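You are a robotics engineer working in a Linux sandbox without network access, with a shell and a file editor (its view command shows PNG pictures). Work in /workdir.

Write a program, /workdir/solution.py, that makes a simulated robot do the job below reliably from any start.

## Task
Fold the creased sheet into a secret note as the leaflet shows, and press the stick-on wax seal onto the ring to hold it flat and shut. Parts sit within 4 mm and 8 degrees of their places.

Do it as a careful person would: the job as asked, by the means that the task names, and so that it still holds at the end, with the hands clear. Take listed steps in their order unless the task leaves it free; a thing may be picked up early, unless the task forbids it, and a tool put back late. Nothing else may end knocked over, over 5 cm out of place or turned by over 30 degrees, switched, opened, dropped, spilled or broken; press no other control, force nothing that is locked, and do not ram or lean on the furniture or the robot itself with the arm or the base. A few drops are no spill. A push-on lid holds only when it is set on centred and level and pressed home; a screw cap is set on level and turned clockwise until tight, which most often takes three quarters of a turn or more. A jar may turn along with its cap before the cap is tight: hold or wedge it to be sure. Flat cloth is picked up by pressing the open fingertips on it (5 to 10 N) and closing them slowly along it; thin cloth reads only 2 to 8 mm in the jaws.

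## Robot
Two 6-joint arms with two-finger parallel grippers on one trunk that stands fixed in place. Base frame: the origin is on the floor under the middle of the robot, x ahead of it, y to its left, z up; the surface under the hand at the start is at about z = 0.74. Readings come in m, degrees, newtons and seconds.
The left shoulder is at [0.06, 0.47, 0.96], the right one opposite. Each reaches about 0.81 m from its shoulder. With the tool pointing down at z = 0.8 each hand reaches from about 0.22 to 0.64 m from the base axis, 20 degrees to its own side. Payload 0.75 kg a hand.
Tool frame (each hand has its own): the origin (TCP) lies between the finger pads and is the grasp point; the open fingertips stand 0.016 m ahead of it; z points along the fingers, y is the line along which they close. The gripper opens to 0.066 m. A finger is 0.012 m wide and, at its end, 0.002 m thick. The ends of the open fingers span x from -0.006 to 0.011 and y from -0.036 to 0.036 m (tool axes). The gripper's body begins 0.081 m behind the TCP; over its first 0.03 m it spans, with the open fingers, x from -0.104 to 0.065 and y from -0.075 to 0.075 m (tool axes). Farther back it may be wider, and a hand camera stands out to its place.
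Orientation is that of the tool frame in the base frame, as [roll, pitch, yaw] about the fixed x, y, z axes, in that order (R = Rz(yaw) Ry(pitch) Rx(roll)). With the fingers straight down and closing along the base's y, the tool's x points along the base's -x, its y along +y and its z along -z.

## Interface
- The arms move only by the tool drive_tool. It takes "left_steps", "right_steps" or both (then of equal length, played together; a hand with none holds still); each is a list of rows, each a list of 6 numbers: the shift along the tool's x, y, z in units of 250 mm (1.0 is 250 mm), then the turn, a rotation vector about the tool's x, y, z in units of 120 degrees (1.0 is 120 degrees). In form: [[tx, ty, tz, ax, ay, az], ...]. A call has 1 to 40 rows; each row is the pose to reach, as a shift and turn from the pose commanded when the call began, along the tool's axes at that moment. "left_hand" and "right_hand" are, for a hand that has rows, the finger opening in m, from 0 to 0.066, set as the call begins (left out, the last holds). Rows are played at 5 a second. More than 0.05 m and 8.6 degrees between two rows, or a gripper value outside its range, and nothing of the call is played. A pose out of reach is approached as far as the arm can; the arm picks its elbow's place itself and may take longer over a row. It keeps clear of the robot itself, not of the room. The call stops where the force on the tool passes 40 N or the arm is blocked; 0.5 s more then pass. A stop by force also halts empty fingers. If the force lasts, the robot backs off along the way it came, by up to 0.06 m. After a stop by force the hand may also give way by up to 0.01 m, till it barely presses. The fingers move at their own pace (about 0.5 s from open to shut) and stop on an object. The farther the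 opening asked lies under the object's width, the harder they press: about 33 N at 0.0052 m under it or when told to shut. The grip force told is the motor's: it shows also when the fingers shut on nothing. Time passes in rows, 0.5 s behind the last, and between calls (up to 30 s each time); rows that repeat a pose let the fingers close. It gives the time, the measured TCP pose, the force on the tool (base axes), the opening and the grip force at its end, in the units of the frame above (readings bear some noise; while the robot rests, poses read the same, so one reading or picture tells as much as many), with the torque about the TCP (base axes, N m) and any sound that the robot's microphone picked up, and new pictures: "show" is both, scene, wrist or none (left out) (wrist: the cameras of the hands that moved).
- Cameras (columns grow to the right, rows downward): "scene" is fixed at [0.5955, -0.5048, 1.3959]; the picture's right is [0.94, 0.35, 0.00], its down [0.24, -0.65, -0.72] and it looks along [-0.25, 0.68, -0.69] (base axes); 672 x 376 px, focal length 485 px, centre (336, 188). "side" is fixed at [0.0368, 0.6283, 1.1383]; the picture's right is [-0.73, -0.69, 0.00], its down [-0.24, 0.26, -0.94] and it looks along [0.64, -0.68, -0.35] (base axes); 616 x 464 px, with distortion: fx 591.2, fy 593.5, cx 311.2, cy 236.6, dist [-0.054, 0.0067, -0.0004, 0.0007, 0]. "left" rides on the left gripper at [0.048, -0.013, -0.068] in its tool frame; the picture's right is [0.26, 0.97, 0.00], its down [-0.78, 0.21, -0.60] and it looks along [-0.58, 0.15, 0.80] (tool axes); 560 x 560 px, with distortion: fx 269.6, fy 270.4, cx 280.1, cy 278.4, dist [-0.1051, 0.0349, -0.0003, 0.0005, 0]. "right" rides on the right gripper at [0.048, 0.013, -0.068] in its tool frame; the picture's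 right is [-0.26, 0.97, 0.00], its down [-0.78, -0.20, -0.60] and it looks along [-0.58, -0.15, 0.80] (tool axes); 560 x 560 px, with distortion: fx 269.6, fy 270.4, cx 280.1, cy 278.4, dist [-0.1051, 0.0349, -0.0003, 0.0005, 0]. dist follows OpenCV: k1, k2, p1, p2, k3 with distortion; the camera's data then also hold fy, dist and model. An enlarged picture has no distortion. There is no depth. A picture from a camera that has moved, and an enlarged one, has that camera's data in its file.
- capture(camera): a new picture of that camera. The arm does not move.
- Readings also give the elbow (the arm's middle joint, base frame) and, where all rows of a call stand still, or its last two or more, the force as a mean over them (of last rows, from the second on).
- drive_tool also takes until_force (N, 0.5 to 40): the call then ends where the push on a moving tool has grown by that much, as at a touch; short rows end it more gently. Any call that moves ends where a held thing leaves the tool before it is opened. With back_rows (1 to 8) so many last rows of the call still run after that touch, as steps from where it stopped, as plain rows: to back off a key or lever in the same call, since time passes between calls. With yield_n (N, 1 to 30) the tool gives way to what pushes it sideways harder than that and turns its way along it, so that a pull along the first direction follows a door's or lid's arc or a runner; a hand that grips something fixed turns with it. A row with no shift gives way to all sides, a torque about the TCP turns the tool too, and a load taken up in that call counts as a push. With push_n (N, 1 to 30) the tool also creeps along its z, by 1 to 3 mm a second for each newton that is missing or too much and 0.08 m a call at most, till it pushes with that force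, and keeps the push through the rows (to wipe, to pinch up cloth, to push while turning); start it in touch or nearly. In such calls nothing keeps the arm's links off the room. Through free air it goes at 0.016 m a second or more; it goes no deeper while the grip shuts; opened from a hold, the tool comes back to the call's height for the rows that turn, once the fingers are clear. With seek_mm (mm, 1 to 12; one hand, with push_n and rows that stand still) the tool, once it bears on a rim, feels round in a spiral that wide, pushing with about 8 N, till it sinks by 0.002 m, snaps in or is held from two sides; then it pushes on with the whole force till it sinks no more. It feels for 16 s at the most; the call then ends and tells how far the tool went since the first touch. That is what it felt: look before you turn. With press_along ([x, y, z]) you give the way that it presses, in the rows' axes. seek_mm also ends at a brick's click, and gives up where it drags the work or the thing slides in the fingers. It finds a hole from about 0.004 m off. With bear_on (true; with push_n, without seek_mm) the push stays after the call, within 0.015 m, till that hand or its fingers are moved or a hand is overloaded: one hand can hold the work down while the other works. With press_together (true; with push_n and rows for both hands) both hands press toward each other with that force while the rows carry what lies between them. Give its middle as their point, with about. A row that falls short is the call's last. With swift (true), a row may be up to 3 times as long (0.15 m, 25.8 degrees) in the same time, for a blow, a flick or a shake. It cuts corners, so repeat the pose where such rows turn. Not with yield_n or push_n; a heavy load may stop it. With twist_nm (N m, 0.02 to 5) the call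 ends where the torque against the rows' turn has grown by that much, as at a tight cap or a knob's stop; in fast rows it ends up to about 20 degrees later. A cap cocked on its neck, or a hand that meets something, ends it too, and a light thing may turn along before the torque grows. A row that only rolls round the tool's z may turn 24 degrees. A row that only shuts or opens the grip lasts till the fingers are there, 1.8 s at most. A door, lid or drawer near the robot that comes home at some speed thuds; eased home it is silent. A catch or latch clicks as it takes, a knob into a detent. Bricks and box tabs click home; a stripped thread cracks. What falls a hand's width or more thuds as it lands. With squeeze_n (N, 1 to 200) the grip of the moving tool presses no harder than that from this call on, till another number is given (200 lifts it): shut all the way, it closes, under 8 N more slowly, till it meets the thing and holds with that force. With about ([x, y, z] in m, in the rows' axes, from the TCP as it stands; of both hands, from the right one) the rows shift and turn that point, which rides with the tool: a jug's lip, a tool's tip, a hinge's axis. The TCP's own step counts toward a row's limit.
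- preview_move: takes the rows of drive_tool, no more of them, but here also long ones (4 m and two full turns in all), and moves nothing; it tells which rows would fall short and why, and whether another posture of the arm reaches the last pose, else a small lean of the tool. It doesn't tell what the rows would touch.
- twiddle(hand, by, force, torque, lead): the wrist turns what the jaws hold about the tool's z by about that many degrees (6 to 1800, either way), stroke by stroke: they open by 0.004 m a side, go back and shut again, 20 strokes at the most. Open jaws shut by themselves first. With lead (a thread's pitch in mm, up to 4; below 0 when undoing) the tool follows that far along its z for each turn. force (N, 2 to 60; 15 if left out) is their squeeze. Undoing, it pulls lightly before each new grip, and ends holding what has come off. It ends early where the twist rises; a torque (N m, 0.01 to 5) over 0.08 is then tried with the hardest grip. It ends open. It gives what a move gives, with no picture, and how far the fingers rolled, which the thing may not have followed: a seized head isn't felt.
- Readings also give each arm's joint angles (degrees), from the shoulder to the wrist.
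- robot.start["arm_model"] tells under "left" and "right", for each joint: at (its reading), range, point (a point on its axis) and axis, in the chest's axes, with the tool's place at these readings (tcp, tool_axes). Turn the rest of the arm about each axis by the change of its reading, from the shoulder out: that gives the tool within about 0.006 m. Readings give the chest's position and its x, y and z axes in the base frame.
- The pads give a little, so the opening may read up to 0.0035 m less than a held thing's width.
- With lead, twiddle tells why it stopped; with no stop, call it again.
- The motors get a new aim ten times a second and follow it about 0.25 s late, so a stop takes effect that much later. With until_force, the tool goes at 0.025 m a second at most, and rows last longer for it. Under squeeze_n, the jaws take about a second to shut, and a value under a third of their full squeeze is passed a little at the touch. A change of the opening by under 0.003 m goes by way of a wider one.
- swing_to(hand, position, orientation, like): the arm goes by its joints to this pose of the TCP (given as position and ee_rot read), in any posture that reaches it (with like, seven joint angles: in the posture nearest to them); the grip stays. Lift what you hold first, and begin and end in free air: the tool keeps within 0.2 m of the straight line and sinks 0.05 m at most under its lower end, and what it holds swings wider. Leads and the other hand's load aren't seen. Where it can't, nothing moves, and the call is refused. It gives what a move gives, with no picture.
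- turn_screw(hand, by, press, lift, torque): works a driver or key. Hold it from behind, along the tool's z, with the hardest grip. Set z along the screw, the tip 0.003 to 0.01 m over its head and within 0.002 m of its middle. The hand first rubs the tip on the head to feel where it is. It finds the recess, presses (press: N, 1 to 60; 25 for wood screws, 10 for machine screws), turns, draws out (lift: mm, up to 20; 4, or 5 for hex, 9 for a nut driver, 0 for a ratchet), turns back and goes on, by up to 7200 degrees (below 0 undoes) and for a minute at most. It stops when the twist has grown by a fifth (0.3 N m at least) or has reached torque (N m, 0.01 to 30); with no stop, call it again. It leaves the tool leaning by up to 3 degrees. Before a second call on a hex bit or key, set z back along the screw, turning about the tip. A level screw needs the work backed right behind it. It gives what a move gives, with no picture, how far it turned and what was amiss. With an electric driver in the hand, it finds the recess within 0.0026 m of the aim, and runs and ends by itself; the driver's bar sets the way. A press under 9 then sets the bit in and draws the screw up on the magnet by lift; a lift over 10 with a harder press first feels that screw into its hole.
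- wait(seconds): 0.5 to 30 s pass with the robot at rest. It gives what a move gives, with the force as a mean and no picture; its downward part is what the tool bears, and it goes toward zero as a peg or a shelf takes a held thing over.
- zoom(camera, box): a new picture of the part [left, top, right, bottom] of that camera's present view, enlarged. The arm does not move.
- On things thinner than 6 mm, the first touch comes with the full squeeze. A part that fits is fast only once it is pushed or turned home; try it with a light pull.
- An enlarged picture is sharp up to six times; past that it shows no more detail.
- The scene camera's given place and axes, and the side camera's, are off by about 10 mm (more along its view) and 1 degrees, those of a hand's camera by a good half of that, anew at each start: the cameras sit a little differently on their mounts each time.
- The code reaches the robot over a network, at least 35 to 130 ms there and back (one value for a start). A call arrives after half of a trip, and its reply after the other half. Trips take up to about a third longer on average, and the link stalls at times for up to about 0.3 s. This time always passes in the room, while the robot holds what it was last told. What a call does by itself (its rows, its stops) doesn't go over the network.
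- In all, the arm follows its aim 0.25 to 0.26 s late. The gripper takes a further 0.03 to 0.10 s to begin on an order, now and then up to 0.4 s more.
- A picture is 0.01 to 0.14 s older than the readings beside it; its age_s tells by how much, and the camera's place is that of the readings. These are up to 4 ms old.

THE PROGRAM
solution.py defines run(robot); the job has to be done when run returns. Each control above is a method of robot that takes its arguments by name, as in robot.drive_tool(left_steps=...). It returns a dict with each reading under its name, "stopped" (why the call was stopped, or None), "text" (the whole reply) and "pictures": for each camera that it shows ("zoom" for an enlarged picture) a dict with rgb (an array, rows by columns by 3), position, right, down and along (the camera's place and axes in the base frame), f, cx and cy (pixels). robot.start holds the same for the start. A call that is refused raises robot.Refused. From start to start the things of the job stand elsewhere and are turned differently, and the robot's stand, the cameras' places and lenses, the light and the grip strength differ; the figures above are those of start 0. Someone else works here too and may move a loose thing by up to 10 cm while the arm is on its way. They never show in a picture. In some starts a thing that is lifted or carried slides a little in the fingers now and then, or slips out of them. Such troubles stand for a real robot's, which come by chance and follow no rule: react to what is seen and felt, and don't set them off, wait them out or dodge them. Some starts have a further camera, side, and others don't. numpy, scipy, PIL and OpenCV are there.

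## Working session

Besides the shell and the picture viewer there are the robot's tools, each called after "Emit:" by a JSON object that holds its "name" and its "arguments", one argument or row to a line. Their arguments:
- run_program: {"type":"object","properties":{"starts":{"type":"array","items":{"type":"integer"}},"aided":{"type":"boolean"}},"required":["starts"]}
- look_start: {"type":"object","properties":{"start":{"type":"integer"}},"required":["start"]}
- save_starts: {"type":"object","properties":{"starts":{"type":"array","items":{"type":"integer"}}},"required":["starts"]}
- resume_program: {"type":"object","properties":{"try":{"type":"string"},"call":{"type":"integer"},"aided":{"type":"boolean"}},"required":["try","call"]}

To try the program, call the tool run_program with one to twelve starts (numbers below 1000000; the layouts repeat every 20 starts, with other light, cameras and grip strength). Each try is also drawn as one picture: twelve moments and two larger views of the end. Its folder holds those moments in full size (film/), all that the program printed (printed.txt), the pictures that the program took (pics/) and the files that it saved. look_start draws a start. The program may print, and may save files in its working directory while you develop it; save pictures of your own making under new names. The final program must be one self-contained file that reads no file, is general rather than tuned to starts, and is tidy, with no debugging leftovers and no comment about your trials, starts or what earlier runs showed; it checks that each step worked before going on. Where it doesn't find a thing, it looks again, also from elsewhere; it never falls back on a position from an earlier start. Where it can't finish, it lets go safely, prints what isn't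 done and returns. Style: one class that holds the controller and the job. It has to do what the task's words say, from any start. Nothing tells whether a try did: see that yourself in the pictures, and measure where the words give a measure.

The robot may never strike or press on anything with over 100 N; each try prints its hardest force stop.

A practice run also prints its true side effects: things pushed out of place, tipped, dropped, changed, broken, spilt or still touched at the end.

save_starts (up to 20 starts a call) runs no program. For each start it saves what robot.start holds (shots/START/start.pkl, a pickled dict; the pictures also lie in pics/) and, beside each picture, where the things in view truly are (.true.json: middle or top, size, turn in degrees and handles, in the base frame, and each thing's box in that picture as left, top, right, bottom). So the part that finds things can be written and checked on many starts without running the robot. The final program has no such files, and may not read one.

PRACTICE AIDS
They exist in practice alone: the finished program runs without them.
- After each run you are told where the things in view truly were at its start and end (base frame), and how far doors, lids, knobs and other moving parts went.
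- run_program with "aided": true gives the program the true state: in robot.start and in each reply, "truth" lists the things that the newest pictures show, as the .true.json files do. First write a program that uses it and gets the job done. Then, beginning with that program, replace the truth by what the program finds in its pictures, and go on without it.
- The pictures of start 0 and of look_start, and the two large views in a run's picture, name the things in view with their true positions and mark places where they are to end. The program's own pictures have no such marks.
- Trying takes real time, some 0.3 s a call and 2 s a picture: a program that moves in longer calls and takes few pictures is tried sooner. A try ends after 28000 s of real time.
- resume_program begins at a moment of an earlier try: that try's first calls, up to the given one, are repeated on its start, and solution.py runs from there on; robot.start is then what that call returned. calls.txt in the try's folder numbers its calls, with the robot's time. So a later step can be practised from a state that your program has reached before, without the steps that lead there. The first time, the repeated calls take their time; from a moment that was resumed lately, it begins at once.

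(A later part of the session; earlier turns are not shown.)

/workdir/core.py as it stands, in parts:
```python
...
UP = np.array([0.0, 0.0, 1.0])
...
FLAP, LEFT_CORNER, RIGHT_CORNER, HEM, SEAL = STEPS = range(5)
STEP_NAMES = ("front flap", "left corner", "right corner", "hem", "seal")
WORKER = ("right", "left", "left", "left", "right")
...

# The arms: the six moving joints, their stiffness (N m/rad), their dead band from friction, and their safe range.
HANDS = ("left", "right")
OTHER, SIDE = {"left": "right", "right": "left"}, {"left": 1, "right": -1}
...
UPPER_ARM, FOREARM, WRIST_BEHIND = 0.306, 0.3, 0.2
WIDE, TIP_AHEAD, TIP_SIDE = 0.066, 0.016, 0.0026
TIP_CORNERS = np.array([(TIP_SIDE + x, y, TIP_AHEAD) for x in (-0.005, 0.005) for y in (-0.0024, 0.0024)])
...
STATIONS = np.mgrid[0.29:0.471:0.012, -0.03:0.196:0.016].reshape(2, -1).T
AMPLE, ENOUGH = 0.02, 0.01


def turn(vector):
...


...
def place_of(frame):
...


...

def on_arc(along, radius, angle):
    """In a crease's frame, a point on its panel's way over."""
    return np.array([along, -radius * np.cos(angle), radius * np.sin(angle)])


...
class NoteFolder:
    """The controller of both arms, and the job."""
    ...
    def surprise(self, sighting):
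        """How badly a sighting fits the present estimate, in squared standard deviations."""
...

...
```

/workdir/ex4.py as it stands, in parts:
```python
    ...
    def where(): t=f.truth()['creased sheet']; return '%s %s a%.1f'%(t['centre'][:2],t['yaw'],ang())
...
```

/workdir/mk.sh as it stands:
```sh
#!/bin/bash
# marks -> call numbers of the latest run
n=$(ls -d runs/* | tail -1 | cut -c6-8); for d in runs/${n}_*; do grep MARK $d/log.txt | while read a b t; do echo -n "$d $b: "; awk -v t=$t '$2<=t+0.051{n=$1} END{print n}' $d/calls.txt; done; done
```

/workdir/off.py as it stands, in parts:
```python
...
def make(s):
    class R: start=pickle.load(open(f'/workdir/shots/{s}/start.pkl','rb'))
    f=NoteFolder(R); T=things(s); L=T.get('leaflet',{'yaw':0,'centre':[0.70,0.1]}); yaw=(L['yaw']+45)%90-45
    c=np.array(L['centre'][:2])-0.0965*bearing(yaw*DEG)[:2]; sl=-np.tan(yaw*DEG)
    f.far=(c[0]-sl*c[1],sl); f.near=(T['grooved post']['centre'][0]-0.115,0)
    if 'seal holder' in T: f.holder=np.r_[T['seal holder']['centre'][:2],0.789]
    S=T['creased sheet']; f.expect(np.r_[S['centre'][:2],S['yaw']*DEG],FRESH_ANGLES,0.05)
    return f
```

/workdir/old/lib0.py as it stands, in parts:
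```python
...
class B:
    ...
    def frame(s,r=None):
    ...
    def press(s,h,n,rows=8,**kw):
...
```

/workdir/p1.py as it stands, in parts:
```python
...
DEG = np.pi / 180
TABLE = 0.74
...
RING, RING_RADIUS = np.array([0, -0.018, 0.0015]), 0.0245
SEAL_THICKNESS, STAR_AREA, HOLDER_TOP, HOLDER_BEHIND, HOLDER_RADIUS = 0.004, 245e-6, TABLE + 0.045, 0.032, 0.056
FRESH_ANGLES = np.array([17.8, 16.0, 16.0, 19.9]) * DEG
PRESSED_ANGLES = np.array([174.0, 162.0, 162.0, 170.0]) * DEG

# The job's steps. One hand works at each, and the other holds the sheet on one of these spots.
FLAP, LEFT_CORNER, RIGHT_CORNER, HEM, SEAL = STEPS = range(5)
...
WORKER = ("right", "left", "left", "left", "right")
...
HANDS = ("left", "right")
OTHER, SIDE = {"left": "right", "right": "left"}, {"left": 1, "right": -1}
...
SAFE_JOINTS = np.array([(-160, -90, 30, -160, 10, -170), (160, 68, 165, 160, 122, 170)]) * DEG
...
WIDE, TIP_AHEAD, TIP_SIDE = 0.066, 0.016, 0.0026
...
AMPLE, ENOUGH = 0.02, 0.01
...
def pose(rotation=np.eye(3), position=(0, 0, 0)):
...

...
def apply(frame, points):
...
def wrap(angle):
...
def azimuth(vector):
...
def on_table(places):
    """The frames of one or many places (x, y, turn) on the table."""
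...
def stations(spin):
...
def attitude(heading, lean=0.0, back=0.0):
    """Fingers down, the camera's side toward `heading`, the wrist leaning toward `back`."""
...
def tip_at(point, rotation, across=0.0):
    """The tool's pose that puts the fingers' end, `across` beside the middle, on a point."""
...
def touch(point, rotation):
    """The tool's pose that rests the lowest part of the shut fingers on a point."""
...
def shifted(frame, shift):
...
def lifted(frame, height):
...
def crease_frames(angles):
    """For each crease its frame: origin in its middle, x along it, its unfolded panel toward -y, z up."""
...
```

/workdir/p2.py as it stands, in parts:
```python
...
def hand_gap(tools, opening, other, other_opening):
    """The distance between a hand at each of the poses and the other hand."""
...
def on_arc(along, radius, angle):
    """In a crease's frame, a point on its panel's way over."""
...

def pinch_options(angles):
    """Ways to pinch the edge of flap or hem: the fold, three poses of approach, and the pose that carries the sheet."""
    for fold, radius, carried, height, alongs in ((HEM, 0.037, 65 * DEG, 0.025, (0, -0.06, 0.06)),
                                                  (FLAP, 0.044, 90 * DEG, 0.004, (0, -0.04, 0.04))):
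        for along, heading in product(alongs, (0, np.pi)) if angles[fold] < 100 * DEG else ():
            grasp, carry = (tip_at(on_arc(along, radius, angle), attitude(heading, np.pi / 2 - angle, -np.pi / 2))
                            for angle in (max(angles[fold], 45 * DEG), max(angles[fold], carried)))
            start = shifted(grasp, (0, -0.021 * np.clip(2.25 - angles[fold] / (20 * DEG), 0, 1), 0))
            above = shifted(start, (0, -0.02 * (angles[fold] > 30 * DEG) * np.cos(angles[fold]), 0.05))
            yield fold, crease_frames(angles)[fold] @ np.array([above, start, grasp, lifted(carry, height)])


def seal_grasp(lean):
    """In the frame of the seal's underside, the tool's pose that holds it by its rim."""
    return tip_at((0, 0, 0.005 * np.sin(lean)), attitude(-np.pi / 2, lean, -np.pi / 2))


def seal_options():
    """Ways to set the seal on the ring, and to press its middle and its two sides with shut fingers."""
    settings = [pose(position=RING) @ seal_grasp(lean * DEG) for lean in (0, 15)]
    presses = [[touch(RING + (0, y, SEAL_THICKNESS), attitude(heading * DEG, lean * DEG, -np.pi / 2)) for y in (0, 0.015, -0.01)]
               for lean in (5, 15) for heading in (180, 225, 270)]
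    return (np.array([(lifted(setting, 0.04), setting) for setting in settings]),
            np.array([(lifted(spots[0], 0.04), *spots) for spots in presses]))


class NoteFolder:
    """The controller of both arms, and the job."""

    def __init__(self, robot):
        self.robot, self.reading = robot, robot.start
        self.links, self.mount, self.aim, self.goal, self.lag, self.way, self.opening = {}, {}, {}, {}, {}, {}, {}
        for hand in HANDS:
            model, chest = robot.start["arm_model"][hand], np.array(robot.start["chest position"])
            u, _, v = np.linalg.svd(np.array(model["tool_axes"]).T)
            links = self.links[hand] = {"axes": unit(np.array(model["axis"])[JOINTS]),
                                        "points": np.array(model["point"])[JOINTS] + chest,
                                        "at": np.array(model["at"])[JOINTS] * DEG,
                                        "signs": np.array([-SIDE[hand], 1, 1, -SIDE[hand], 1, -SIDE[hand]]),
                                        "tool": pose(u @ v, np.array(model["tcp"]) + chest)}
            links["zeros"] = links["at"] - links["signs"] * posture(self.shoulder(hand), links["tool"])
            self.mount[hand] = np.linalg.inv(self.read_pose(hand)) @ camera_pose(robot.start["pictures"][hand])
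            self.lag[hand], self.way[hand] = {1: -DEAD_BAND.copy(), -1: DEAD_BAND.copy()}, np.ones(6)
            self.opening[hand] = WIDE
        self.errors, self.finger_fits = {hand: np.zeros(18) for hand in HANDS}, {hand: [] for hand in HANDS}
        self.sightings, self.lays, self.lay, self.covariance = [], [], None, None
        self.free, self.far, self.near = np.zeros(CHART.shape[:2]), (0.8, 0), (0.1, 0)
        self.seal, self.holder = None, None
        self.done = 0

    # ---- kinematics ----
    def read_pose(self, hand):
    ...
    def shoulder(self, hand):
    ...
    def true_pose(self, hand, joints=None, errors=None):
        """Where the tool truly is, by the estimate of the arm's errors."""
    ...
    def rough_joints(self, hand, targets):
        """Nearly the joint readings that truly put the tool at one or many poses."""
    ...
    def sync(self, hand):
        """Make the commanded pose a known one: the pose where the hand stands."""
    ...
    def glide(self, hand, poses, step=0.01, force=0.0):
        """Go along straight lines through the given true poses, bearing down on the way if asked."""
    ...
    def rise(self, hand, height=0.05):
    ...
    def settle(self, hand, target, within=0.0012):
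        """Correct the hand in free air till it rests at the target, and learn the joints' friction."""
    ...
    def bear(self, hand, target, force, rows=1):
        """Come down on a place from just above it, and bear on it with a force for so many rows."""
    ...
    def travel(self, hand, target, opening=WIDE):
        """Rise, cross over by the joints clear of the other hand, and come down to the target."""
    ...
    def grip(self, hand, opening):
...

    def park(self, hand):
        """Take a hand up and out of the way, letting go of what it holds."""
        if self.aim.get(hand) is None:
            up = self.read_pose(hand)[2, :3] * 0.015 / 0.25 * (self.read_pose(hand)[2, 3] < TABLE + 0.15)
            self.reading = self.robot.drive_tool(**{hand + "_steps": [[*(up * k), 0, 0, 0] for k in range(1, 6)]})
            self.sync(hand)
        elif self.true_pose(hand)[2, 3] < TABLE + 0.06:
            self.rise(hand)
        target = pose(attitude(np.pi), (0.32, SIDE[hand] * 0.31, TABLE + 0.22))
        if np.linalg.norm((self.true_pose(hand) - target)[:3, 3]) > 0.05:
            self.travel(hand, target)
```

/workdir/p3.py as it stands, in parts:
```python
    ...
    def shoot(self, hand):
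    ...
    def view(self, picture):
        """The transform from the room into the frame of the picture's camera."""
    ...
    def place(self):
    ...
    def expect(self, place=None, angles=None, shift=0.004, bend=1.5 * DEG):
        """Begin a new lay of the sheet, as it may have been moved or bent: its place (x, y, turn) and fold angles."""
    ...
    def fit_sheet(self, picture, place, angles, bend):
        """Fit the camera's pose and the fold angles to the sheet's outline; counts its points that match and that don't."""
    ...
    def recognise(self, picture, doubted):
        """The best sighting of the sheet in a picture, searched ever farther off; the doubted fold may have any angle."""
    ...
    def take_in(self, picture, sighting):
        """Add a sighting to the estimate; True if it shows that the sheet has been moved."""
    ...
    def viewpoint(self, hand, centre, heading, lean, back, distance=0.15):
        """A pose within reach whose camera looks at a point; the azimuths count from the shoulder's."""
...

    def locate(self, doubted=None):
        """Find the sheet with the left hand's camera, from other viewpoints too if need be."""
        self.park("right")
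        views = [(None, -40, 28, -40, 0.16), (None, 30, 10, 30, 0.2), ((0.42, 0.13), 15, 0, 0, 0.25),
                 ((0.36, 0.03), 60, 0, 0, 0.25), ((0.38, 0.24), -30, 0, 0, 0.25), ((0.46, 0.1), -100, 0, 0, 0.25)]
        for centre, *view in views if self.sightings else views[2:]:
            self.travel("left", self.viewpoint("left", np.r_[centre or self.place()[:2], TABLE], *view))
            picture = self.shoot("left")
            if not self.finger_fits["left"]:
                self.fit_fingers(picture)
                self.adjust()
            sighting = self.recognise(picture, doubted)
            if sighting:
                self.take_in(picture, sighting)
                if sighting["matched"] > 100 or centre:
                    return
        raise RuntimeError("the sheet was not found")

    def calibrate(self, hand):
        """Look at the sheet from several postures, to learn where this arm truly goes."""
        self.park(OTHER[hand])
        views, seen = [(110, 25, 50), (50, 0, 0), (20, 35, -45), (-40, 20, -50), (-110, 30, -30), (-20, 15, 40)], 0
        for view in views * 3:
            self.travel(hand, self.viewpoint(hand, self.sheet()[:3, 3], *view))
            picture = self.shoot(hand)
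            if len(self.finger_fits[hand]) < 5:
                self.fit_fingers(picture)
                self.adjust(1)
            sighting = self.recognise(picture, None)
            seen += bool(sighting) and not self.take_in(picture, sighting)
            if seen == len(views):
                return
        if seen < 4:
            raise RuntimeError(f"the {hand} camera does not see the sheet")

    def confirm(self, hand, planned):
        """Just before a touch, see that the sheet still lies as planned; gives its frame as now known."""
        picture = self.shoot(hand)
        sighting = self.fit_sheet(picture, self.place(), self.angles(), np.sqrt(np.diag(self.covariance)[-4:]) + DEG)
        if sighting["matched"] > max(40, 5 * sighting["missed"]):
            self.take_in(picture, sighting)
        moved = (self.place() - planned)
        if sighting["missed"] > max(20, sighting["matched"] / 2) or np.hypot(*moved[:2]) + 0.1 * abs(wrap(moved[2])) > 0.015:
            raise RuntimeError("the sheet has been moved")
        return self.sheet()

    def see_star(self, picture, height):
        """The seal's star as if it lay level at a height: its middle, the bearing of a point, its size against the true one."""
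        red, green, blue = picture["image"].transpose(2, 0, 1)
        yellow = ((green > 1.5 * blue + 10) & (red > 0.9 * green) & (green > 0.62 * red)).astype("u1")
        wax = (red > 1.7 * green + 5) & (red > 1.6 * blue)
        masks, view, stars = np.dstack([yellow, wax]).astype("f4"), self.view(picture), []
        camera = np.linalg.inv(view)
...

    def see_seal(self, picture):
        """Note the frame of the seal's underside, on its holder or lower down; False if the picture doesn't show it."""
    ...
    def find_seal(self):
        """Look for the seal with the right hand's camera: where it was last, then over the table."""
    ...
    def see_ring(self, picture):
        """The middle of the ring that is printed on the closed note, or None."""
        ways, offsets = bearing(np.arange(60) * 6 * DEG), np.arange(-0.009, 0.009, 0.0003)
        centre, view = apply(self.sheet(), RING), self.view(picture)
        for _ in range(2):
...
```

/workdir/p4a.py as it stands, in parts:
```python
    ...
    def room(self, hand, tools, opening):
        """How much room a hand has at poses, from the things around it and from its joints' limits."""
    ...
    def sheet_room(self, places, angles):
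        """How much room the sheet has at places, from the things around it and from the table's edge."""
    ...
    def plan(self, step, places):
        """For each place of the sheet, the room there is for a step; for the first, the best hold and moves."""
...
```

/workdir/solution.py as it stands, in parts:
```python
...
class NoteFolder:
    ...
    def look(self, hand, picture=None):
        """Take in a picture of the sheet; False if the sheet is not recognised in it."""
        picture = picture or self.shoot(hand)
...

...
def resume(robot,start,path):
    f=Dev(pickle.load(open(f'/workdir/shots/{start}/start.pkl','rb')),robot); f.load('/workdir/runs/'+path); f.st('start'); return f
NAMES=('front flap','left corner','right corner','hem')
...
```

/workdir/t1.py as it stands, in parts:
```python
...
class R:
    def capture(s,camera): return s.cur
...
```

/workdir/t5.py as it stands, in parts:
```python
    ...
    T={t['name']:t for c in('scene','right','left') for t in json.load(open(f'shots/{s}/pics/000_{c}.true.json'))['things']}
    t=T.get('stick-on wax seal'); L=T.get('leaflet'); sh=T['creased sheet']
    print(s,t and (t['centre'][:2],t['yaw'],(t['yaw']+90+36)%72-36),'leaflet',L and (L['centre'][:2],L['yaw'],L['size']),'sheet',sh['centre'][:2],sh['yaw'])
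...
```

```bash
cd /workdir; python3 - <<'E'
p=open('p2.py').read()
a=p.index('def pinch_options'); b=p.index('class NoteFolder')
p=p[:a]+'''def pinch_options(angles):
    """Ways to pinch the edge of hem or flap: three poses of approach, one that carries the sheet, three that let go."""
    for fold, radius, alongs in ((HEM, 0.037, (0, -0.06, 0.06)), (FLAP, 0.044, (0, -0.04, 0.04))):
        for along, heading in product(alongs, (0, np.pi)) if angles[fold] < 100 * DEG else ():
            grasp, carry = (tip_at(on_arc(along, radius, angle), attitude(heading, np.pi / 2 - angle, -np.pi / 2))
                            for angle in np.maximum(angles[fold], (45 * DEG, CARRIED_ANGLES[fold])))
            start = shifted(grasp, (0, -0.021 * np.clip(2.25 - angles[fold] / (20 * DEG), 0, 1), 0))
            above = shifted(start, (0, -0.02 * (angles[fold] > 30 * DEG) * np.cos(angles[fold]), 0.05))
            if fold == HEM:
                leave = [lifted(carry, 0.025), lifted(grasp, 0.002), *(shifted(grasp, (0, -0.025, z)) for z in (0.002, 0.05))]
            else:
                leave = [lifted(carry, z) for z in (0.006, 0.003, 0.03, 0.06)]
            yield fold, crease_frames(angles)[fold] @ np.array([above, start, grasp, *leave])


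def seal_grasp(lean):
    """In the frame of the seal's underside, the tool's pose that holds it by its rim."""
    return tip_at((0, 0, 0.005 * np.sin(lean)), attitude(-np.pi / 2, lean, -np.pi / 2))


def seal_options():
    """The way to set the seal on the ring, and ways to press its middle and its two sides with shut fingers."""
    setting = shifted(seal_grasp(0), RING)
    presses = [[touch(RING + (0, y, SEAL_THICKNESS), attitude(heading * DEG, lean * DEG, -np.pi / 2)) for y in (0, 0.015, -0.01)]
               for lean in (5, 15) for heading in (270, 225, 180)]
    return np.array([(lifted(setting, 0.04), setting)]), np.array([(lifted(spots[0], 0.03), *spots) for spots in presses])


'''+p[b:]
p=p.replace('''        self.seal, self.holder = None, None
        self.done = 0
''','''        self.seal, self.holder, self.grasp, self.ring = None, None, None, None
        self.calibrated, self.doubted = set(), None
''')
a=p.index('    def park(self')
p=p[:a]+'''    def loaded(self, hand):
        return self.opening[hand] == 0 and self.reading[hand + "_gripper_width"] > 0.03

    def park(self, hand):
        """Take a hand up and out of the way; it opens unless it holds the seal."""
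        if self.aim.get(hand) is None:
            up = self.read_pose(hand)[2, :3] * 0.015 / 0.25 * (self.read_pose(hand)[2, 3] < TABLE + 0.15)
            self.reading = self.robot.drive_tool(**{hand + "_steps": [[*(up * k), 0, 0, 0] for k in range(6)],
                                                    hand + "_hand": self.opening[hand]})
            self.sync(hand)
        elif self.true_pose(hand)[2, 3] < TABLE + 0.06:
            self.rise(hand)
        target = pose(attitude(np.pi), (0.32, SIDE[hand] * 0.31, TABLE + 0.22))
        if np.linalg.norm((self.true_pose(hand) - target)[:3, 3]) > 0.05:
            self.travel(hand, target, 0 if self.loaded(hand) else WIDE)

'''
open('p2.py','w').write(p)
p=open('p1.py').read()
p=p.replace('''PRESSED_ANGLES = np.array([174.0, 162.0, 162.0, 170.0]) * DEG
''','''CARRIED_ANGLES = np.array([90.0, 0.0, 0.0, 65.0]) * DEG
PINCHED_ANGLES = np.array([49.0, 0.0, 0.0, 26.0]) * DEG
PRESSED_ANGLES = np.array([174.0, 162.0, 162.0, 170.0]) * DEG
FOLDED_ANGLES = np.array([165.0, 150.0, 150.0, 160.0]) * DEG
''')
open('p1.py','w').write(p)
p=open('p3.py').read()
p=p.replace("def locate(self, doubted=None):","def locate(self):")
p=p.replace('''            sighting = self.recognise(picture, doubted)
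            if sighting:
                self.take_in(picture, sighting)
                if sighting["matched"] > 100 or centre:
                    return
''','''            sighting = self.recognise(picture, self.doubted)
            if sighting:
                self.take_in(picture, sighting)
                if sighting["matched"] > 100 or centre:
                    self.doubted = None
                    return
''')
p=p.replace('''            if seen == len(views):
                return
        if seen < 4:
            raise RuntimeError(f"the {hand} camera does not see the sheet")
''','''            if seen == len(views):
                break
        if seen < 4:
            raise RuntimeError(f"the {hand} camera does not see the sheet")
        self.calibrated.add(hand)
''')
a=p.index('    def confirm(self'); b=p.index('    def see_star')
p=p[:a]+'''    def confirm(self, hand):
        """Just before a touch, see that the sheet still lies where it was; gives the picture."""
        picture, planned = self.shoot(hand), self.place()
        sighting = self.fit_sheet(picture, planned, self.angles(), np.sqrt(np.diag(self.covariance)[-4:]) + DEG)
        if sighting["matched"] > max(40, 5 * sighting["missed"]):
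            self.take_in(picture, sighting)
        moved = self.place() - planned
        if sighting["missed"] > max(20, sighting["matched"] / 2) or np.hypot(*moved[:2]) + 0.1 * abs(wrap(moved[2])) > 0.015:
            raise RuntimeError("the sheet has been moved")
        return picture

'''+p[b:]
p=p.replace('''        """The middle of the ring that is printed on the closed note, or None."""''','''        """The middle of the ring that is printed on the closed note, in the sheet's frame, or None."""''')
p=p.replace('''centre, view = apply(self.sheet(), RING), self.view(picture)''','''centre, view = RING, self.view(picture) @ self.sheet()''')
open('p3.py','w').write(p)
E
cat p4a.py > p4.py; rm p4a.py; cat >> p4.py <<'E'

    def best_place(self, step):
        """Where the sheet should lie for a step; None if it may stay. It is turned only if dragging won't make room."""
        here = self.place()
        spins = [(spin * DEG, 0.005 + abs(spin) * 3e-5) for spin in SPINS if step < SEAL]
        choices = []
        if step > FLAP or abs(wrap(here[2])) < 15 * DEG:
            margin = self.plan(step, [here])[0][0]
            if margin > ENOUGH:
                return None
            choices, spins = [(margin, None)], [(here[2], 0.002)] + spins
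        for spin, cost in spins:
            places = stations(spin)
            margins = self.plan(step, places)[0]
            best = np.argmax(margins - 0.02 * np.linalg.norm((places - here)[:, :2], axis=1))
            choices.append((min(margins[best], ENOUGH + 0.004) - cost, places[best]))
            if margins[best] > ENOUGH + 0.002:
                break
        return max(choices, key=lambda choice: choice[0])[1]

    def free_room(self, hand, tools, opening):
        """The room of a hand that moves the sheet on its own."""
        gap = hand_gap(tools, opening, self.true_pose(OTHER[hand]) if hand == "left" else parked("left"), WIDE)
        return np.minimum(self.room(hand, tools, opening), gap) - self.loaded(hand)

    def plan_carry(self, hand, fold, poses, shift):
        """The places through which a pinched sheet can go toward a shift and turn, and the least room on the way."""
        way, least = [self.place()], self.free_room(hand, self.sheet() @ poses[:4], WIDE).min()
        angles = np.maximum(self.angles(), CARRIED_ANGLES * (np.arange(4) == fold))
        for share in np.linspace(0, 1, int(abs(shift[2]) / (12 * DEG)) + 2) if least > 0.002 else ():
            ideal = way[0] + share * shift
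            places = np.vstack([ideal, stations(ideal[2])])
            tools = on_table(places)[:, None] @ poses[3:]
            jump = np.abs(self.rough_joints(hand, tools[:, 0]) - self.rough_joints(hand, on_table(way[-1]) @ poses[3])).max(1)
            margins = np.minimum(self.free_room(hand, tools, WIDE).min(1), self.sheet_room(places, angles)) - (jump > 1)
            detour = sum(np.linalg.norm((places - other)[:, :2], axis=1) for other in (ideal, ideal, way[-1]))
            best = np.argmax(np.minimum(margins, ENOUGH) - 0.02 * detour)
            if margins[best] < 0:
                break
            way, least = way + [places[best]], min(least, margins[best])
        return way, least

    # ---- moving the sheet ----

    def approach(self, hand, poses, opening):
        """Go to the first of some poses in the sheet's frame, look once more, and give them in the room's frame."""
        self.travel(hand, self.sheet() @ poses[0], opening)
        self.confirm(hand)
        return self.sheet() @ poses

    def drag(self, goal):
        """Slide the sheet toward a place under one shut fingertip."""
        sheet, shift = self.sheet(), np.r_[(goal - self.place())[:2], 0]
        shift *= min(1, 0.12 / np.linalg.norm(shift))
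        options = []
        for x, lean, hand, heading in product((0, -0.04, 0.04), (10, 20, 32), HANDS, (0, -60, 60)):
            home = azimuth(self.shoulder(hand) - sheet[:3, 3])
            contact = touch(apply(sheet, (x, 0.005, 0)), attitude(home + heading * DEG, lean * DEG, home))
            poses = np.array([lifted(contact, 0.05), contact, shifted(contact, 1.08 * shift)])
            options.append((min(self.free_room(hand, poses, 0).min(), ENOUGH) - 1e-4 * len(options), hand, poses))
        _, hand, poses = max(options, key=lambda option: option[0])
        self.park(OTHER[hand])
        _, contact, end = self.approach(hand, np.linalg.inv(sheet) @ poses, 0)
        self.bear(hand, contact, DRAG_FORCE)
        self.glide(hand, [end], 0.004, DRAG_FORCE)
        self.rise(hand, 0.03)
        self.expect(self.place() + shift, shift=0.01)

    def turn_sheet(self, goal):
        """Pinch the sheet by hem or flap and carry it round toward a place; or first drag it to where that can be done."""
        here, pinches = self.place(), list(product(HANDS, pinch_options(self.angles())))
        if not pinches:
            raise RuntimeError("there is no edge to turn the sheet by")
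        spin, plans = wrap(goal[2] - here[2]), []
        for (hand, (fold, poses)), whole in product(pinches, (spin, spin - np.sign(spin) * 2 * np.pi)[:1 + (abs(spin) > 2.4)]):
            way, least = self.plan_carry(hand, fold, poses, np.r_[(goal - here)[:2], whole])
            left = abs(wrap(goal[2] - way[-1][2]))
            if left < max(abs(spin) - 20 * DEG, DEG):
                plans.append((min(least, ENOUGH) - 0.03 * left - 5e-5 * len(plans), hand, fold, poses, way))
        if not plans:
            places = stations(here[2])
            rooms = [self.free_room(hand, on_table(places)[:, None] @ poses, WIDE).min(1) for hand, (_, poses) in pinches]
            margins = np.minimum(np.max(rooms, 0), self.sheet_room(places, self.angles()))
            return self.drag(places[np.argmax(np.minimum(margins, AMPLE) - 0.02 * np.linalg.norm(places - here, axis=1))])
        _, hand, fold, poses, way = max(plans, key=lambda plan: plan[0])
        self.park(OTHER[hand])
        _, start, grasp, carry = self.approach(hand, poses[:4], WIDE)
        self.glide(hand, [start])
        self.settle(hand, start)
        self.glide(hand, [grasp], 0.005)
        self.doubted, end = fold, on_table(way[-1]) @ poses
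        try:
            self.grip(hand, 0)
            self.glide(hand, [carry], 0.006)
            self.glide(hand, [*on_table(way[1:]) @ poses[3], end[4]])
        finally:
            self.opening[hand] = WIDE
        self.grip(hand, WIDE)
        self.glide(hand, end[5:])
        self.expect(way[-1], np.maximum(self.angles(), PINCHED_ANGLES * (np.arange(4) == fold)), 0.02, 5 * DEG)

    def bring(self, step):
        """Move the sheet till there is room for a step, and hold it down there; gives the working hand's moves."""
        for _ in range(8):
            goal = self.best_place(step)
            if goal is None:
                break
            self.turn_sheet(goal) if abs(wrap(goal[2] - self.place()[2])) > DEG else self.drag(goal)
            self.locate()
        margins, (hold, *moves) = self.plan(step, [self.place()])
        if margins[0] < -0.005:
            raise RuntimeError("there is no room for both hands")
        self.park(WORKER[step])
        self.bear(OTHER[WORKER[step]], self.approach(OTHER[WORKER[step]], hold, 0)[1], HOLD_FORCE)
        return moves

    # ---- the job ----

    def prepare(self):
        """Learn the arms' errors, and where the seal's holder stands."""
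        for hand in HANDS:
            if hand not in self.calibrated:
                self.calibrate(hand)
        self.park("left")
        self.find_seal()

    def fold(self, step):
        """Lead a panel over its crease and press the crease, unless it is folded already; True in that case."""
        if self.angles()[step] > FOLDED_ANGLES[step]:
            return True
        hand, (lift, press) = WORKER[step], self.bring(step)
        if self.angles()[step] < 65 * DEG:
            lift = self.approach(hand, lift, WIDE)
            self.doubted = step
            self.glide(hand, [lift[1]])
            self.settle(hand, lift[1])
            self.glide(hand, lift[2:9], 0.006)
            self.glide(hand, lift[[7, 6, 5, 9]], 0.012)
        self.doubted, press = step, self.sheet() @ press
        self.travel(hand, press[0], 0)
        self.glide(hand, press[1:7], 0.008)
        for spot in (press[7], press[7:9].mean(0), press[8]):
            self.bear(hand, spot, PRESS_FORCE, 8)
            self.glide(hand, [lifted(spot, 0.007)])
        self.glide(hand, [press[9]], 0.012)
        self.expect(angles=np.where(np.arange(4) == step, PRESSED_ANGLES, self.angles()), bend=4 * DEG)
        self.park(hand)
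        return False

    def pick_seal(self):
        """Take the seal by its rim, looking at it again on the way down."""
        grasps = np.array([seal_grasp(lean * DEG) for lean in (0, 12, 24)])
        joints = self.rough_joints("right", lifted(self.seal, 0.09) @ grasps)
        self.grasp = grasps[np.argmax(np.minimum(joints[:, 2], SAFE_JOINTS[0, 2]))]
        self.travel("right", lifted(self.seal @ self.grasp, 0.09), SEAL_OPENING)
        for height in (0.035, 0.012):
            if not self.see_seal(self.shoot("right")):
                raise RuntimeError("the seal has been moved")
            self.glide("right", [lifted(self.seal @ self.grasp, height)])
        self.settle("right", lifted(self.seal @ self.grasp, 0.012))
        self.glide("right", [self.seal @ self.grasp], 0.004)
        self.settle("right", self.seal @ self.grasp, 0.0008)
        self.grip("right", 0)
        self.glide("right", [lifted(self.seal @ self.grasp, 0.018)], 0.004)
        if not self.loaded("right"):
            raise RuntimeError("the seal is not in the hand")

    def set_seal(self):
        """Carry the seal low to the ring, see how it sits in the fingers, and stick it on."""
        def setting():
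            return self.sheet() @ shifted(self.grasp, self.ring)

        height = (self.true_pose("right") - setting())[2, 3]
        if height > 0.1:
            self.travel("right", lifted(setting(), 0.06), 0)
        else:
            self.glide("right", [lifted(setting(), max(height, 0.03))])
        for height in (0.03, 0.008):
            self.glide("right", [lifted(setting(), height)], 0.008)
            picture, tool = self.confirm("right"), self.true_pose("right")
            held = tool @ np.linalg.inv(self.grasp)
            star = self.see_star(picture, held[2, 3] + SEAL_THICKNESS)
            if star is None or not self.loaded("right"):
                raise RuntimeError("the seal is not in the hand")
            held[:2, 3] = star[0][:2]
            self.grasp = np.linalg.inv(held) @ tool
        self.bear("right", setting(), HOLD_FORCE, 3)
        self.grip("right", SEAL_OPENING)
        self.seal = setting() @ np.linalg.inv(self.grasp)
        self.rise("right", 0.03)

    def seal_miss(self):
        return np.linalg.norm((self.seal[:3, 3] - apply(self.sheet(), self.ring))[:2])

    def look_at_ring(self, height):
        self.travel("right", self.viewpoint("right", apply(self.sheet(), RING), -20, 15, 0, height))
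        return self.confirm("right")

    def seal_note(self):
        """Hold the hem down, stick the seal on the ring and press it, unless that is done already; True in that case."""
        if self.ring is not None and not self.loaded("right") and self.angles()[HEM] > 175 * DEG:
            self.park("left")
            if self.see_seal(self.look_at_ring(0.12)) and self.seal_miss() < 0.004:
                return True
            self.park("right")
        _, presses = self.bring(SEAL)
        self.doubted = HEM
        self.expect(angles=np.full(4, 179 * DEG), shift=0.002)
        for height in (0.12, 0.15, 0.1):
            if self.ring is None:
                self.ring = self.see_ring(self.look_at_ring(height))
        if self.ring is None:
            raise RuntimeError("the ring was not found")
        if not self.loaded("right"):
            self.find_seal()
            if self.seal_miss() > 0.004:
                self.pick_seal()
        if self.loaded("right"):
            self.set_seal()
        presses = shifted(self.sheet(), np.r_[(self.seal[:3, 3] - apply(self.sheet(), RING))[:2], 0]) @ presses
        self.glide("right", [presses[0]])
        self.grip("right", 0)
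        for spot in presses[1:]:
            self.bear("right", spot, SEAL_FORCE, 8)
            self.glide("right", [lifted(spot, 0.007)])
        self.park("right")
        return False

    def stand_back(self):
        for hand in sorted(HANDS, key=lambda hand: self.aim.get(hand) is not None):
            self.park(hand)

    def persist(self, action, *arguments):
        """Look at the sheet and act, again and again, till the action finds its work done."""
        trouble = "it does not stay in place"
        for _ in range(7):
            try:
                if trouble and not self.fresh:
                    self.locate()
                if action(*arguments):
                    return
            except (RuntimeError, self.robot.Refused) as error:
                trouble = error
                self.stand_back()
        raise RuntimeError(trouble)
E
```

```text
(no output)
```

```bash
cd /workdir; python3 - <<'E'
p=open('p4.py').read()
a=p.index('    def persist(self')
p=p[:a]+'''    def persist(self, action, *arguments):
        """Act and look again till the action finds its work done; after trouble, both hands first stand back."""
        trouble = None
        for attempt in range(8):
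            try:
                if trouble or not self.sightings:
                    self.stand_back()
                if attempt or not self.sightings:
                    self.locate()
                trouble = None
                if action(*arguments):
                    return
            except (RuntimeError, self.robot.Refused) as error:
                trouble = error
        raise RuntimeError(trouble or "it does not stay in place")

    def leave(self):
        """Put the seal back if it is still in the hand, and clear both hands."""
        self.stand_back()
        if self.loaded("right"):
            self.travel("right", lifted(self.seal @ self.grasp, 0.03), 0)
            self.bear("right", self.seal @ self.grasp, 2)
            self.grip("right", SEAL_OPENING)
            self.park("right")

    def run(self):
        step = FLAP
        try:
            self.persist(self.prepare)
            for step in STEPS:
                self.persist(self.seal_note) if step == SEAL else self.persist(self.fold, step)
        except RuntimeError as trouble:
            print(f"Not done: {', '.join(STEP_NAMES[step:])} ({trouble}).")
        try:
            self.leave()
        except (RuntimeError, self.robot.Refused) as trouble:
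            print(f"The hands may not be clear ({trouble}).")


def run(robot):
    NoteFolder(robot).run()
'''
p=p.replace('''        self.park("left")
        self.find_seal()
''','''        self.park("left")
        self.find_seal()
        return True
''')
p=p.replace('''        gap = hand_gap(tools, opening, self.true_pose(OTHER[hand]) if hand == "left" else parked("left"), WIDE)
''','''        gap = hand_gap(tools, opening, parked(OTHER[hand]), WIDE)
''')
p=p.replace("def best_place(self, step):","def best_place(self, step, leeway):")
p=p.replace("margin = self.plan(step, [here])[0][0]","margin = self.plan(step, [here])[0][0] + leeway")
p=p.replace('''        for _ in range(8):
            goal = self.best_place(step)''','''        for count in range(8):
            goal = self.best_place(step, 0.001 * count)''')
p=p.replace("for height in (0.035, 0.012):","for height in (0.035, 0.012, 0.01):")
p=p.replace('''self.settle("right", lifted(self.seal @ self.grasp, 0.012))''','''self.settle("right", lifted(self.seal @ self.grasp, 0.01))''')
p=p.replace('''            held[:2, 3] = star[0][:2]
            self.grasp = np.linalg.inv(held) @ tool
''','''            held = pose(turn(UP * wrap(5 * (star[1] - azimuth(held[:3, 1]))) / 5) @ held[:3, :3], (*star[0][:2], held[2, 3]))
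            self.grasp = np.linalg.inv(held) @ tool
''')
open('p4.py','w').write(p)
p=open('p2.py').read()
p=p.replace('''        target = pose(attitude(np.pi), (0.32, SIDE[hand] * 0.31, TABLE + 0.22))
        if np.linalg.norm((self.true_pose(hand) - target)[:3, 3]) > 0.05:
            self.travel(hand, target, 0 if self.loaded(hand) else WIDE)''','''        if np.linalg.norm((self.true_pose(hand) - parked(hand))[:3, 3]) > 0.05:
            self.travel(hand, parked(hand), 0 if self.loaded(hand) else WIDE)''')
p=p.replace('''def on_arc(''','''def parked(hand):
    return pose(attitude(np.pi), (0.32, SIDE[hand] * 0.31, TABLE + 0.22))


def on_arc(''')
open('p2.py','w').write(p)
p=open('p1.py').read()
p=p.replace('''AMPLE, ENOUGH = 0.02, 0.01
''','''SPINS = (0, -15, 15, -30, 30, -45, 45, 60)
AMPLE, ENOUGH = 0.02, 0.01
''')
p=p.replace('''
# The arms: the six''','''DRAG_FORCE, HOLD_FORCE, PRESS_FORCE, SEAL_FORCE = 6.5, 8, 12, 18

# The arms: the six''')
p=p.replace("WIDE, TIP_AHEAD, TIP_SIDE = 0.066, 0.016, 0.0026","WIDE, SEAL_OPENING, TIP_AHEAD, TIP_SIDE = 0.066, 0.058, 0.016, 0.0026")
open('p1.py','w').write(p)
E
cat > b.sh <<'E'
#!/bin/bash
cat p1.py p2.py p3.py p4.py > core.py
cat core.py dev.py $1 > solution.py; python3 -m py_compile solution.py
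E
cat > dev.py <<'E'


# ======== dev ========
import pickle,time,builtins,traceback
np.set_printoptions(precision=1,suppress=True,linewidth=170)
_log=open('log.txt','w')
def print(*a): builtins.print(*a,file=_log,flush=True)
NAMES=('front flap','left corner','right corner','hem')
def logged(name,show=lambda s,a,r:'',state=False):
    def method(s,*a,**k):
        try: r=getattr(NoteFolder,name)(s,*a,**k)
        except Exception as e:
            if not getattr(e,'told',0): print('!! t%.0f'%s.reading['t'],name,repr(e)[:200],s.tr()); e.told=1
            raise
        text=show(s,a,r)
        if text is not None: print('t%.0f'%s.reading['t'],name,text,s.tr() if state else '')
        return r
    return method
def mm(p): return np.array(p)*[1e3,1e3,1/DEG]
class Dev(NoteFolder):
    def __init__(s,robot,real=None):
        if real is None: return NoteFolder.__init__(s,robot)
        class R: start=robot
        NoteFolder.__init__(s,R); s.robot=real; s.reading=real.start
    def truth(s): return {t['name']:t for t in (s.reading.get('truth') or [])}
    def tr(s):
        T=s.truth(); o='| T '+' '.join('%.0f'%abs(T['creased sheet '+n]['now']) if 'creased sheet '+n in T else '-' for n in NAMES)
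        t=T.get('creased sheet')
        if t: o+=' (%.0f %.0f %.0f)'%(t['centre'][0]*1e3,t['centre'][1]*1e3,t['yaw'])
        return o
    def ts(s):
        t=s.truth().get('stick-on wax seal'); return '| TS %s %s %s'%(t['centre'],t['yaw'],t['tilt']) if t else ''
    def est(s): return 'E %s %s'%((s.angles()/DEG).round(),mm(s.place()).round())
    def cnt(s): return '%d/%d'%(s.lastfit['matched'],s.lastfit['missed'])
    def fit_sheet(s,*a):
        s.lastfit=NoteFolder.fit_sheet(s,*a); return s.lastfit
    def recognise(s,*a):
        r=NoteFolder.recognise(s,*a)
        if r: s.lastfit=r
        else: print('  not recognised',s.cnt())
        return r
    def take_in(s,p,g):
        g['lay']=len(s.lays)-1; x=s.surprise(g) if s.sightings else 0
        s.sur=x; r=NoteFolder.take_in(s,p,g)
        if r and x: print('  new lay, surprise %.0f'%x,s.cnt(),s.est(),s.tr())
        return r
    def locate(s):
        logged('locate',lambda s,a,r:s.cnt()+' '+s.est(),True)(s)
    def confirm(s,h):
        a=s.true_pose(h)[:3,3]-s.sheet()[:3,3]; s.sur=-1
        try: return logged('confirm',lambda s,a,r:None)(s,h)
        finally: print('  confirm',h,s.cnt(),'sur %.0f'%s.sur,'d',(s.true_pose(h)[:3,3]-s.sheet()[:3,3]-a)*1e3)
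    calibrate=logged('calibrate',lambda s,a,r:'%s n%d fingers %d far %s near %s %s'%(a[0],len(s.sightings),len(s.finger_fits[a[0]]),np.array(s.far)*1e3,np.array(s.near)*1e3,s.est()),True)
    find_seal=logged('find_seal',lambda s,a,r:'%s z%.0f holder %s %s'%(mm(place_of(s.seal)),s.seal[2,3]*1e3,s.holder is not None and s.holder[:2]*1e3,s.ts()))
    drag=logged('drag',lambda s,a,r:mm(a[0]),True)
    turn_sheet=logged('turn_sheet',lambda s,a,r:'%s -> %s fold %s'%(mm(a[0]),mm(s.place()),s.doubted),True)
    bring=logged('bring',lambda s,a,r:'%d margin %.1f'%(a[0],1e3*s.plan(a[0],[s.place()])[0][0]),True)
    pick_seal=logged('pick_seal',lambda s,a,r:'%s w %.4f %s'%(mm(place_of(s.seal)),s.reading['right_gripper_width'],s.ts()))
    set_seal=logged('set_seal',lambda s,a,r:'ring %s grasp %s %s'%(s.ring*1e3,mm(place_of(s.grasp)),s.ts()),True)
    for _n in ('travel','settle','bear','glide','park','prepare'): locals()[_n]=logged(_n,lambda s,a,r:None)
    def fold(s,step):
        if s.angles()[step]<=FOLDED_ANGLES[step]: s.mark('f%d'%step)
        return logged('fold',lambda s,a,r:None if r else a[0],True)(s,step)
    def seal_note(s):
        s.mark('seal'); return logged('seal_note',lambda s,a,r:'%s miss %.1f %s'%(r,s.seal_miss()*1e3,s.ts()),True)(s)
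    def save(s,name): pickle.dump({k:v for k,v in s.__dict__.items() if k not in('robot','reading')},open(name+'.pkl','wb'))
    def load(s,path): s.__dict__.update(pickle.load(open(path,'rb')))
    def mark(s,name):
        name+='_%.0f'%s.reading['t']; s.save(name); builtins.print('MARK',name,s.reading['t'],file=open('marks.txt','a'))
def snap(f,*cams):
    for c in cams: f.robot.capture(camera=c)
def resume(robot,start,path):
    f=Dev(pickle.load(open(f'/workdir/shots/{start}/start.pkl','rb')),robot); f.load('/workdir/runs/'+path); print('resumed',f.est(),f.tr()); return f
def run(robot):
    t=time.time()
    try: f=Dev(robot); f.run(); print('END t%.0f'%f.reading['t'],f.tr(),f.ts(),'real %.0f'%(time.time()-t))
    except Exception: print(traceback.format_exc()[-900:]); raise
E
sed -i 's#\$d/log.txt#$d/marks.txt#' mk.sh
./b.sh; cat > t9.py <<'E'
exec(open('off.py').read())
for s in map(int,sys.argv[1:]):
    f=make(s); f.reading=f.robot.start
    if s in(7,9,19): f.far=(0.66,0)
    t=time.time(); goal=f.best_place(FLAP,0); here=f.place(); o=f'{s} {here*[1e3,1e3,1/DEG]} goal {None if goal is None else goal*[1e3,1e3,1/DEG]}'
    if goal is not None:
      spin=wrap(goal[2]-here[2]); plans=[]
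      for (hand,(fold,poses)),whole in product(product(HANDS,pinch_options(f.angles())),(spin, spin - np.sign(spin) * 2 * np.pi)[:1 + (abs(spin) > 2.4)]):
        way,least=f.plan_carry(hand,fold,poses,np.r_[(goal-here)[:2],whole]); left=abs(wrap(goal[2]-way[-1][2]))
        if left < max(abs(spin) - 20 * DEG, DEG): plans.append((min(least, ENOUGH) - 0.03 * left - 5e-5 * len(plans),hand,fold,least,way))
      if plans:
        b=max(plans,key=lambda p:p[0]); o+=f' n{len(plans)} {b[1]} {b[2]} least {b[3]*1e3:.1f} end {b[4][-1]*[1e3,1e3,1/DEG]} len {np.linalg.norm(np.diff(b[4],axis=0)[:,:2],axis=1).sum()*1e3:.0f}'
      else: o+=' none'
    print(o,'%.1fs'%(time.time()-t),flush=True)
E
(python3 t9.py 0 1 2 3 4 5 6 7 8 9 > /tmp/a.txt &  python3 t9.py 10 11 12 13 14 15 16 17 18 19 > /tmp/b.txt; wait; cat /tmp/a.txt /tmp/b.txt)
```

```text
0 [486. 108.  97.] goal [386.  66.   0.] n4 left 3 least 10.0 end [362.  34.   0.] len 279 1.2s
1 [404.  55. -58.] goal [362.  66.   0.] n8 left 0 least 10.5 end [362.  66.   0.] len 43 1.2s
2 [ 408.  105. -143.] goal [338.  98.   0.] n3 left 0 least 11.4 end [ 338.   98. -360.] len 88 1.3s
3 [438. 161. -94.] goal [398.  50.   0.] n6 left 0 least 13.9 end [398.  50.   0.] len 118 1.2s
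4 [ 398.   91. -115.] goal [362.  82.   0.] n4 left 0 least 13.9 end [362.  82.  -0.] len 37 1.1s
5 [427. 241. -71.] goal [362. 114.   0.] n3 left 0 least 32.1 end [362. 114.   0.] len 143 1.1s
6 [410.  28. -90.] goal [386.  18.   0.] n10 left 0 least 2.4 end [374.  34.   0.] len 52 1.4s
7 [480.  78. 172.] goal [446.  34.   0.] n15 left 0 least 12.7 end [422.  66.   0.] len 95 2.2s
8 [ 427.  132. -112.] goal [338.  66.   0.] n6 left 0 least 10.3 end [338.  66.   0.] len 111 1.3s
9 [424. 106. -24.] goal [410.  82.   0.] n5 left 3 least 35.2 end [410.  82.   0.] len 28 1.1s
10 [455.  61. -50.] goal [458.   2.   0.] n2 left 0 least 8.5 end [422.  34.  -0.] len 63 1.0s
11 [ 396.   58. -110.] goal [398.  50.   0.] n3 left 0 least 11.9 end [398.  50.  -0.] len 8 1.0s
12 [467.  42. -92.] goal [446.   2.   0.] n7 left 0 least 10.5 end [398.  50.  -0.] len 91 1.3s
13 [ 416.  124. -102.] goal [338.  98.   0.] n6 left 0 least 12.6 end [338.  98.   0.] len 82 1.3s
14 [437. 124. -96.] goal [350.  82.   0.] n6 left 0 least 9.9 end [350.  82.   0.] len 110 1.2s
15 [408. 175. 105.] goal [326. 114.   0.] n3 left 3 least 2.1 end [398. 146.  70.] len 56 0.9s
16 [364.  35. -91.] goal [326.  82.   0.] none 0.8s
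17 [383. 138.  93.] goal [338.  98.   0.] none 0.8s
18 [367.  74. -95.] goal [326.  82.   0.] none 0.9s
19 [412. 103.   9.] goal [362.  98.   9.] n24 left 3 least 30.5 end [362.  98.   9.] len 50 1.3s
```

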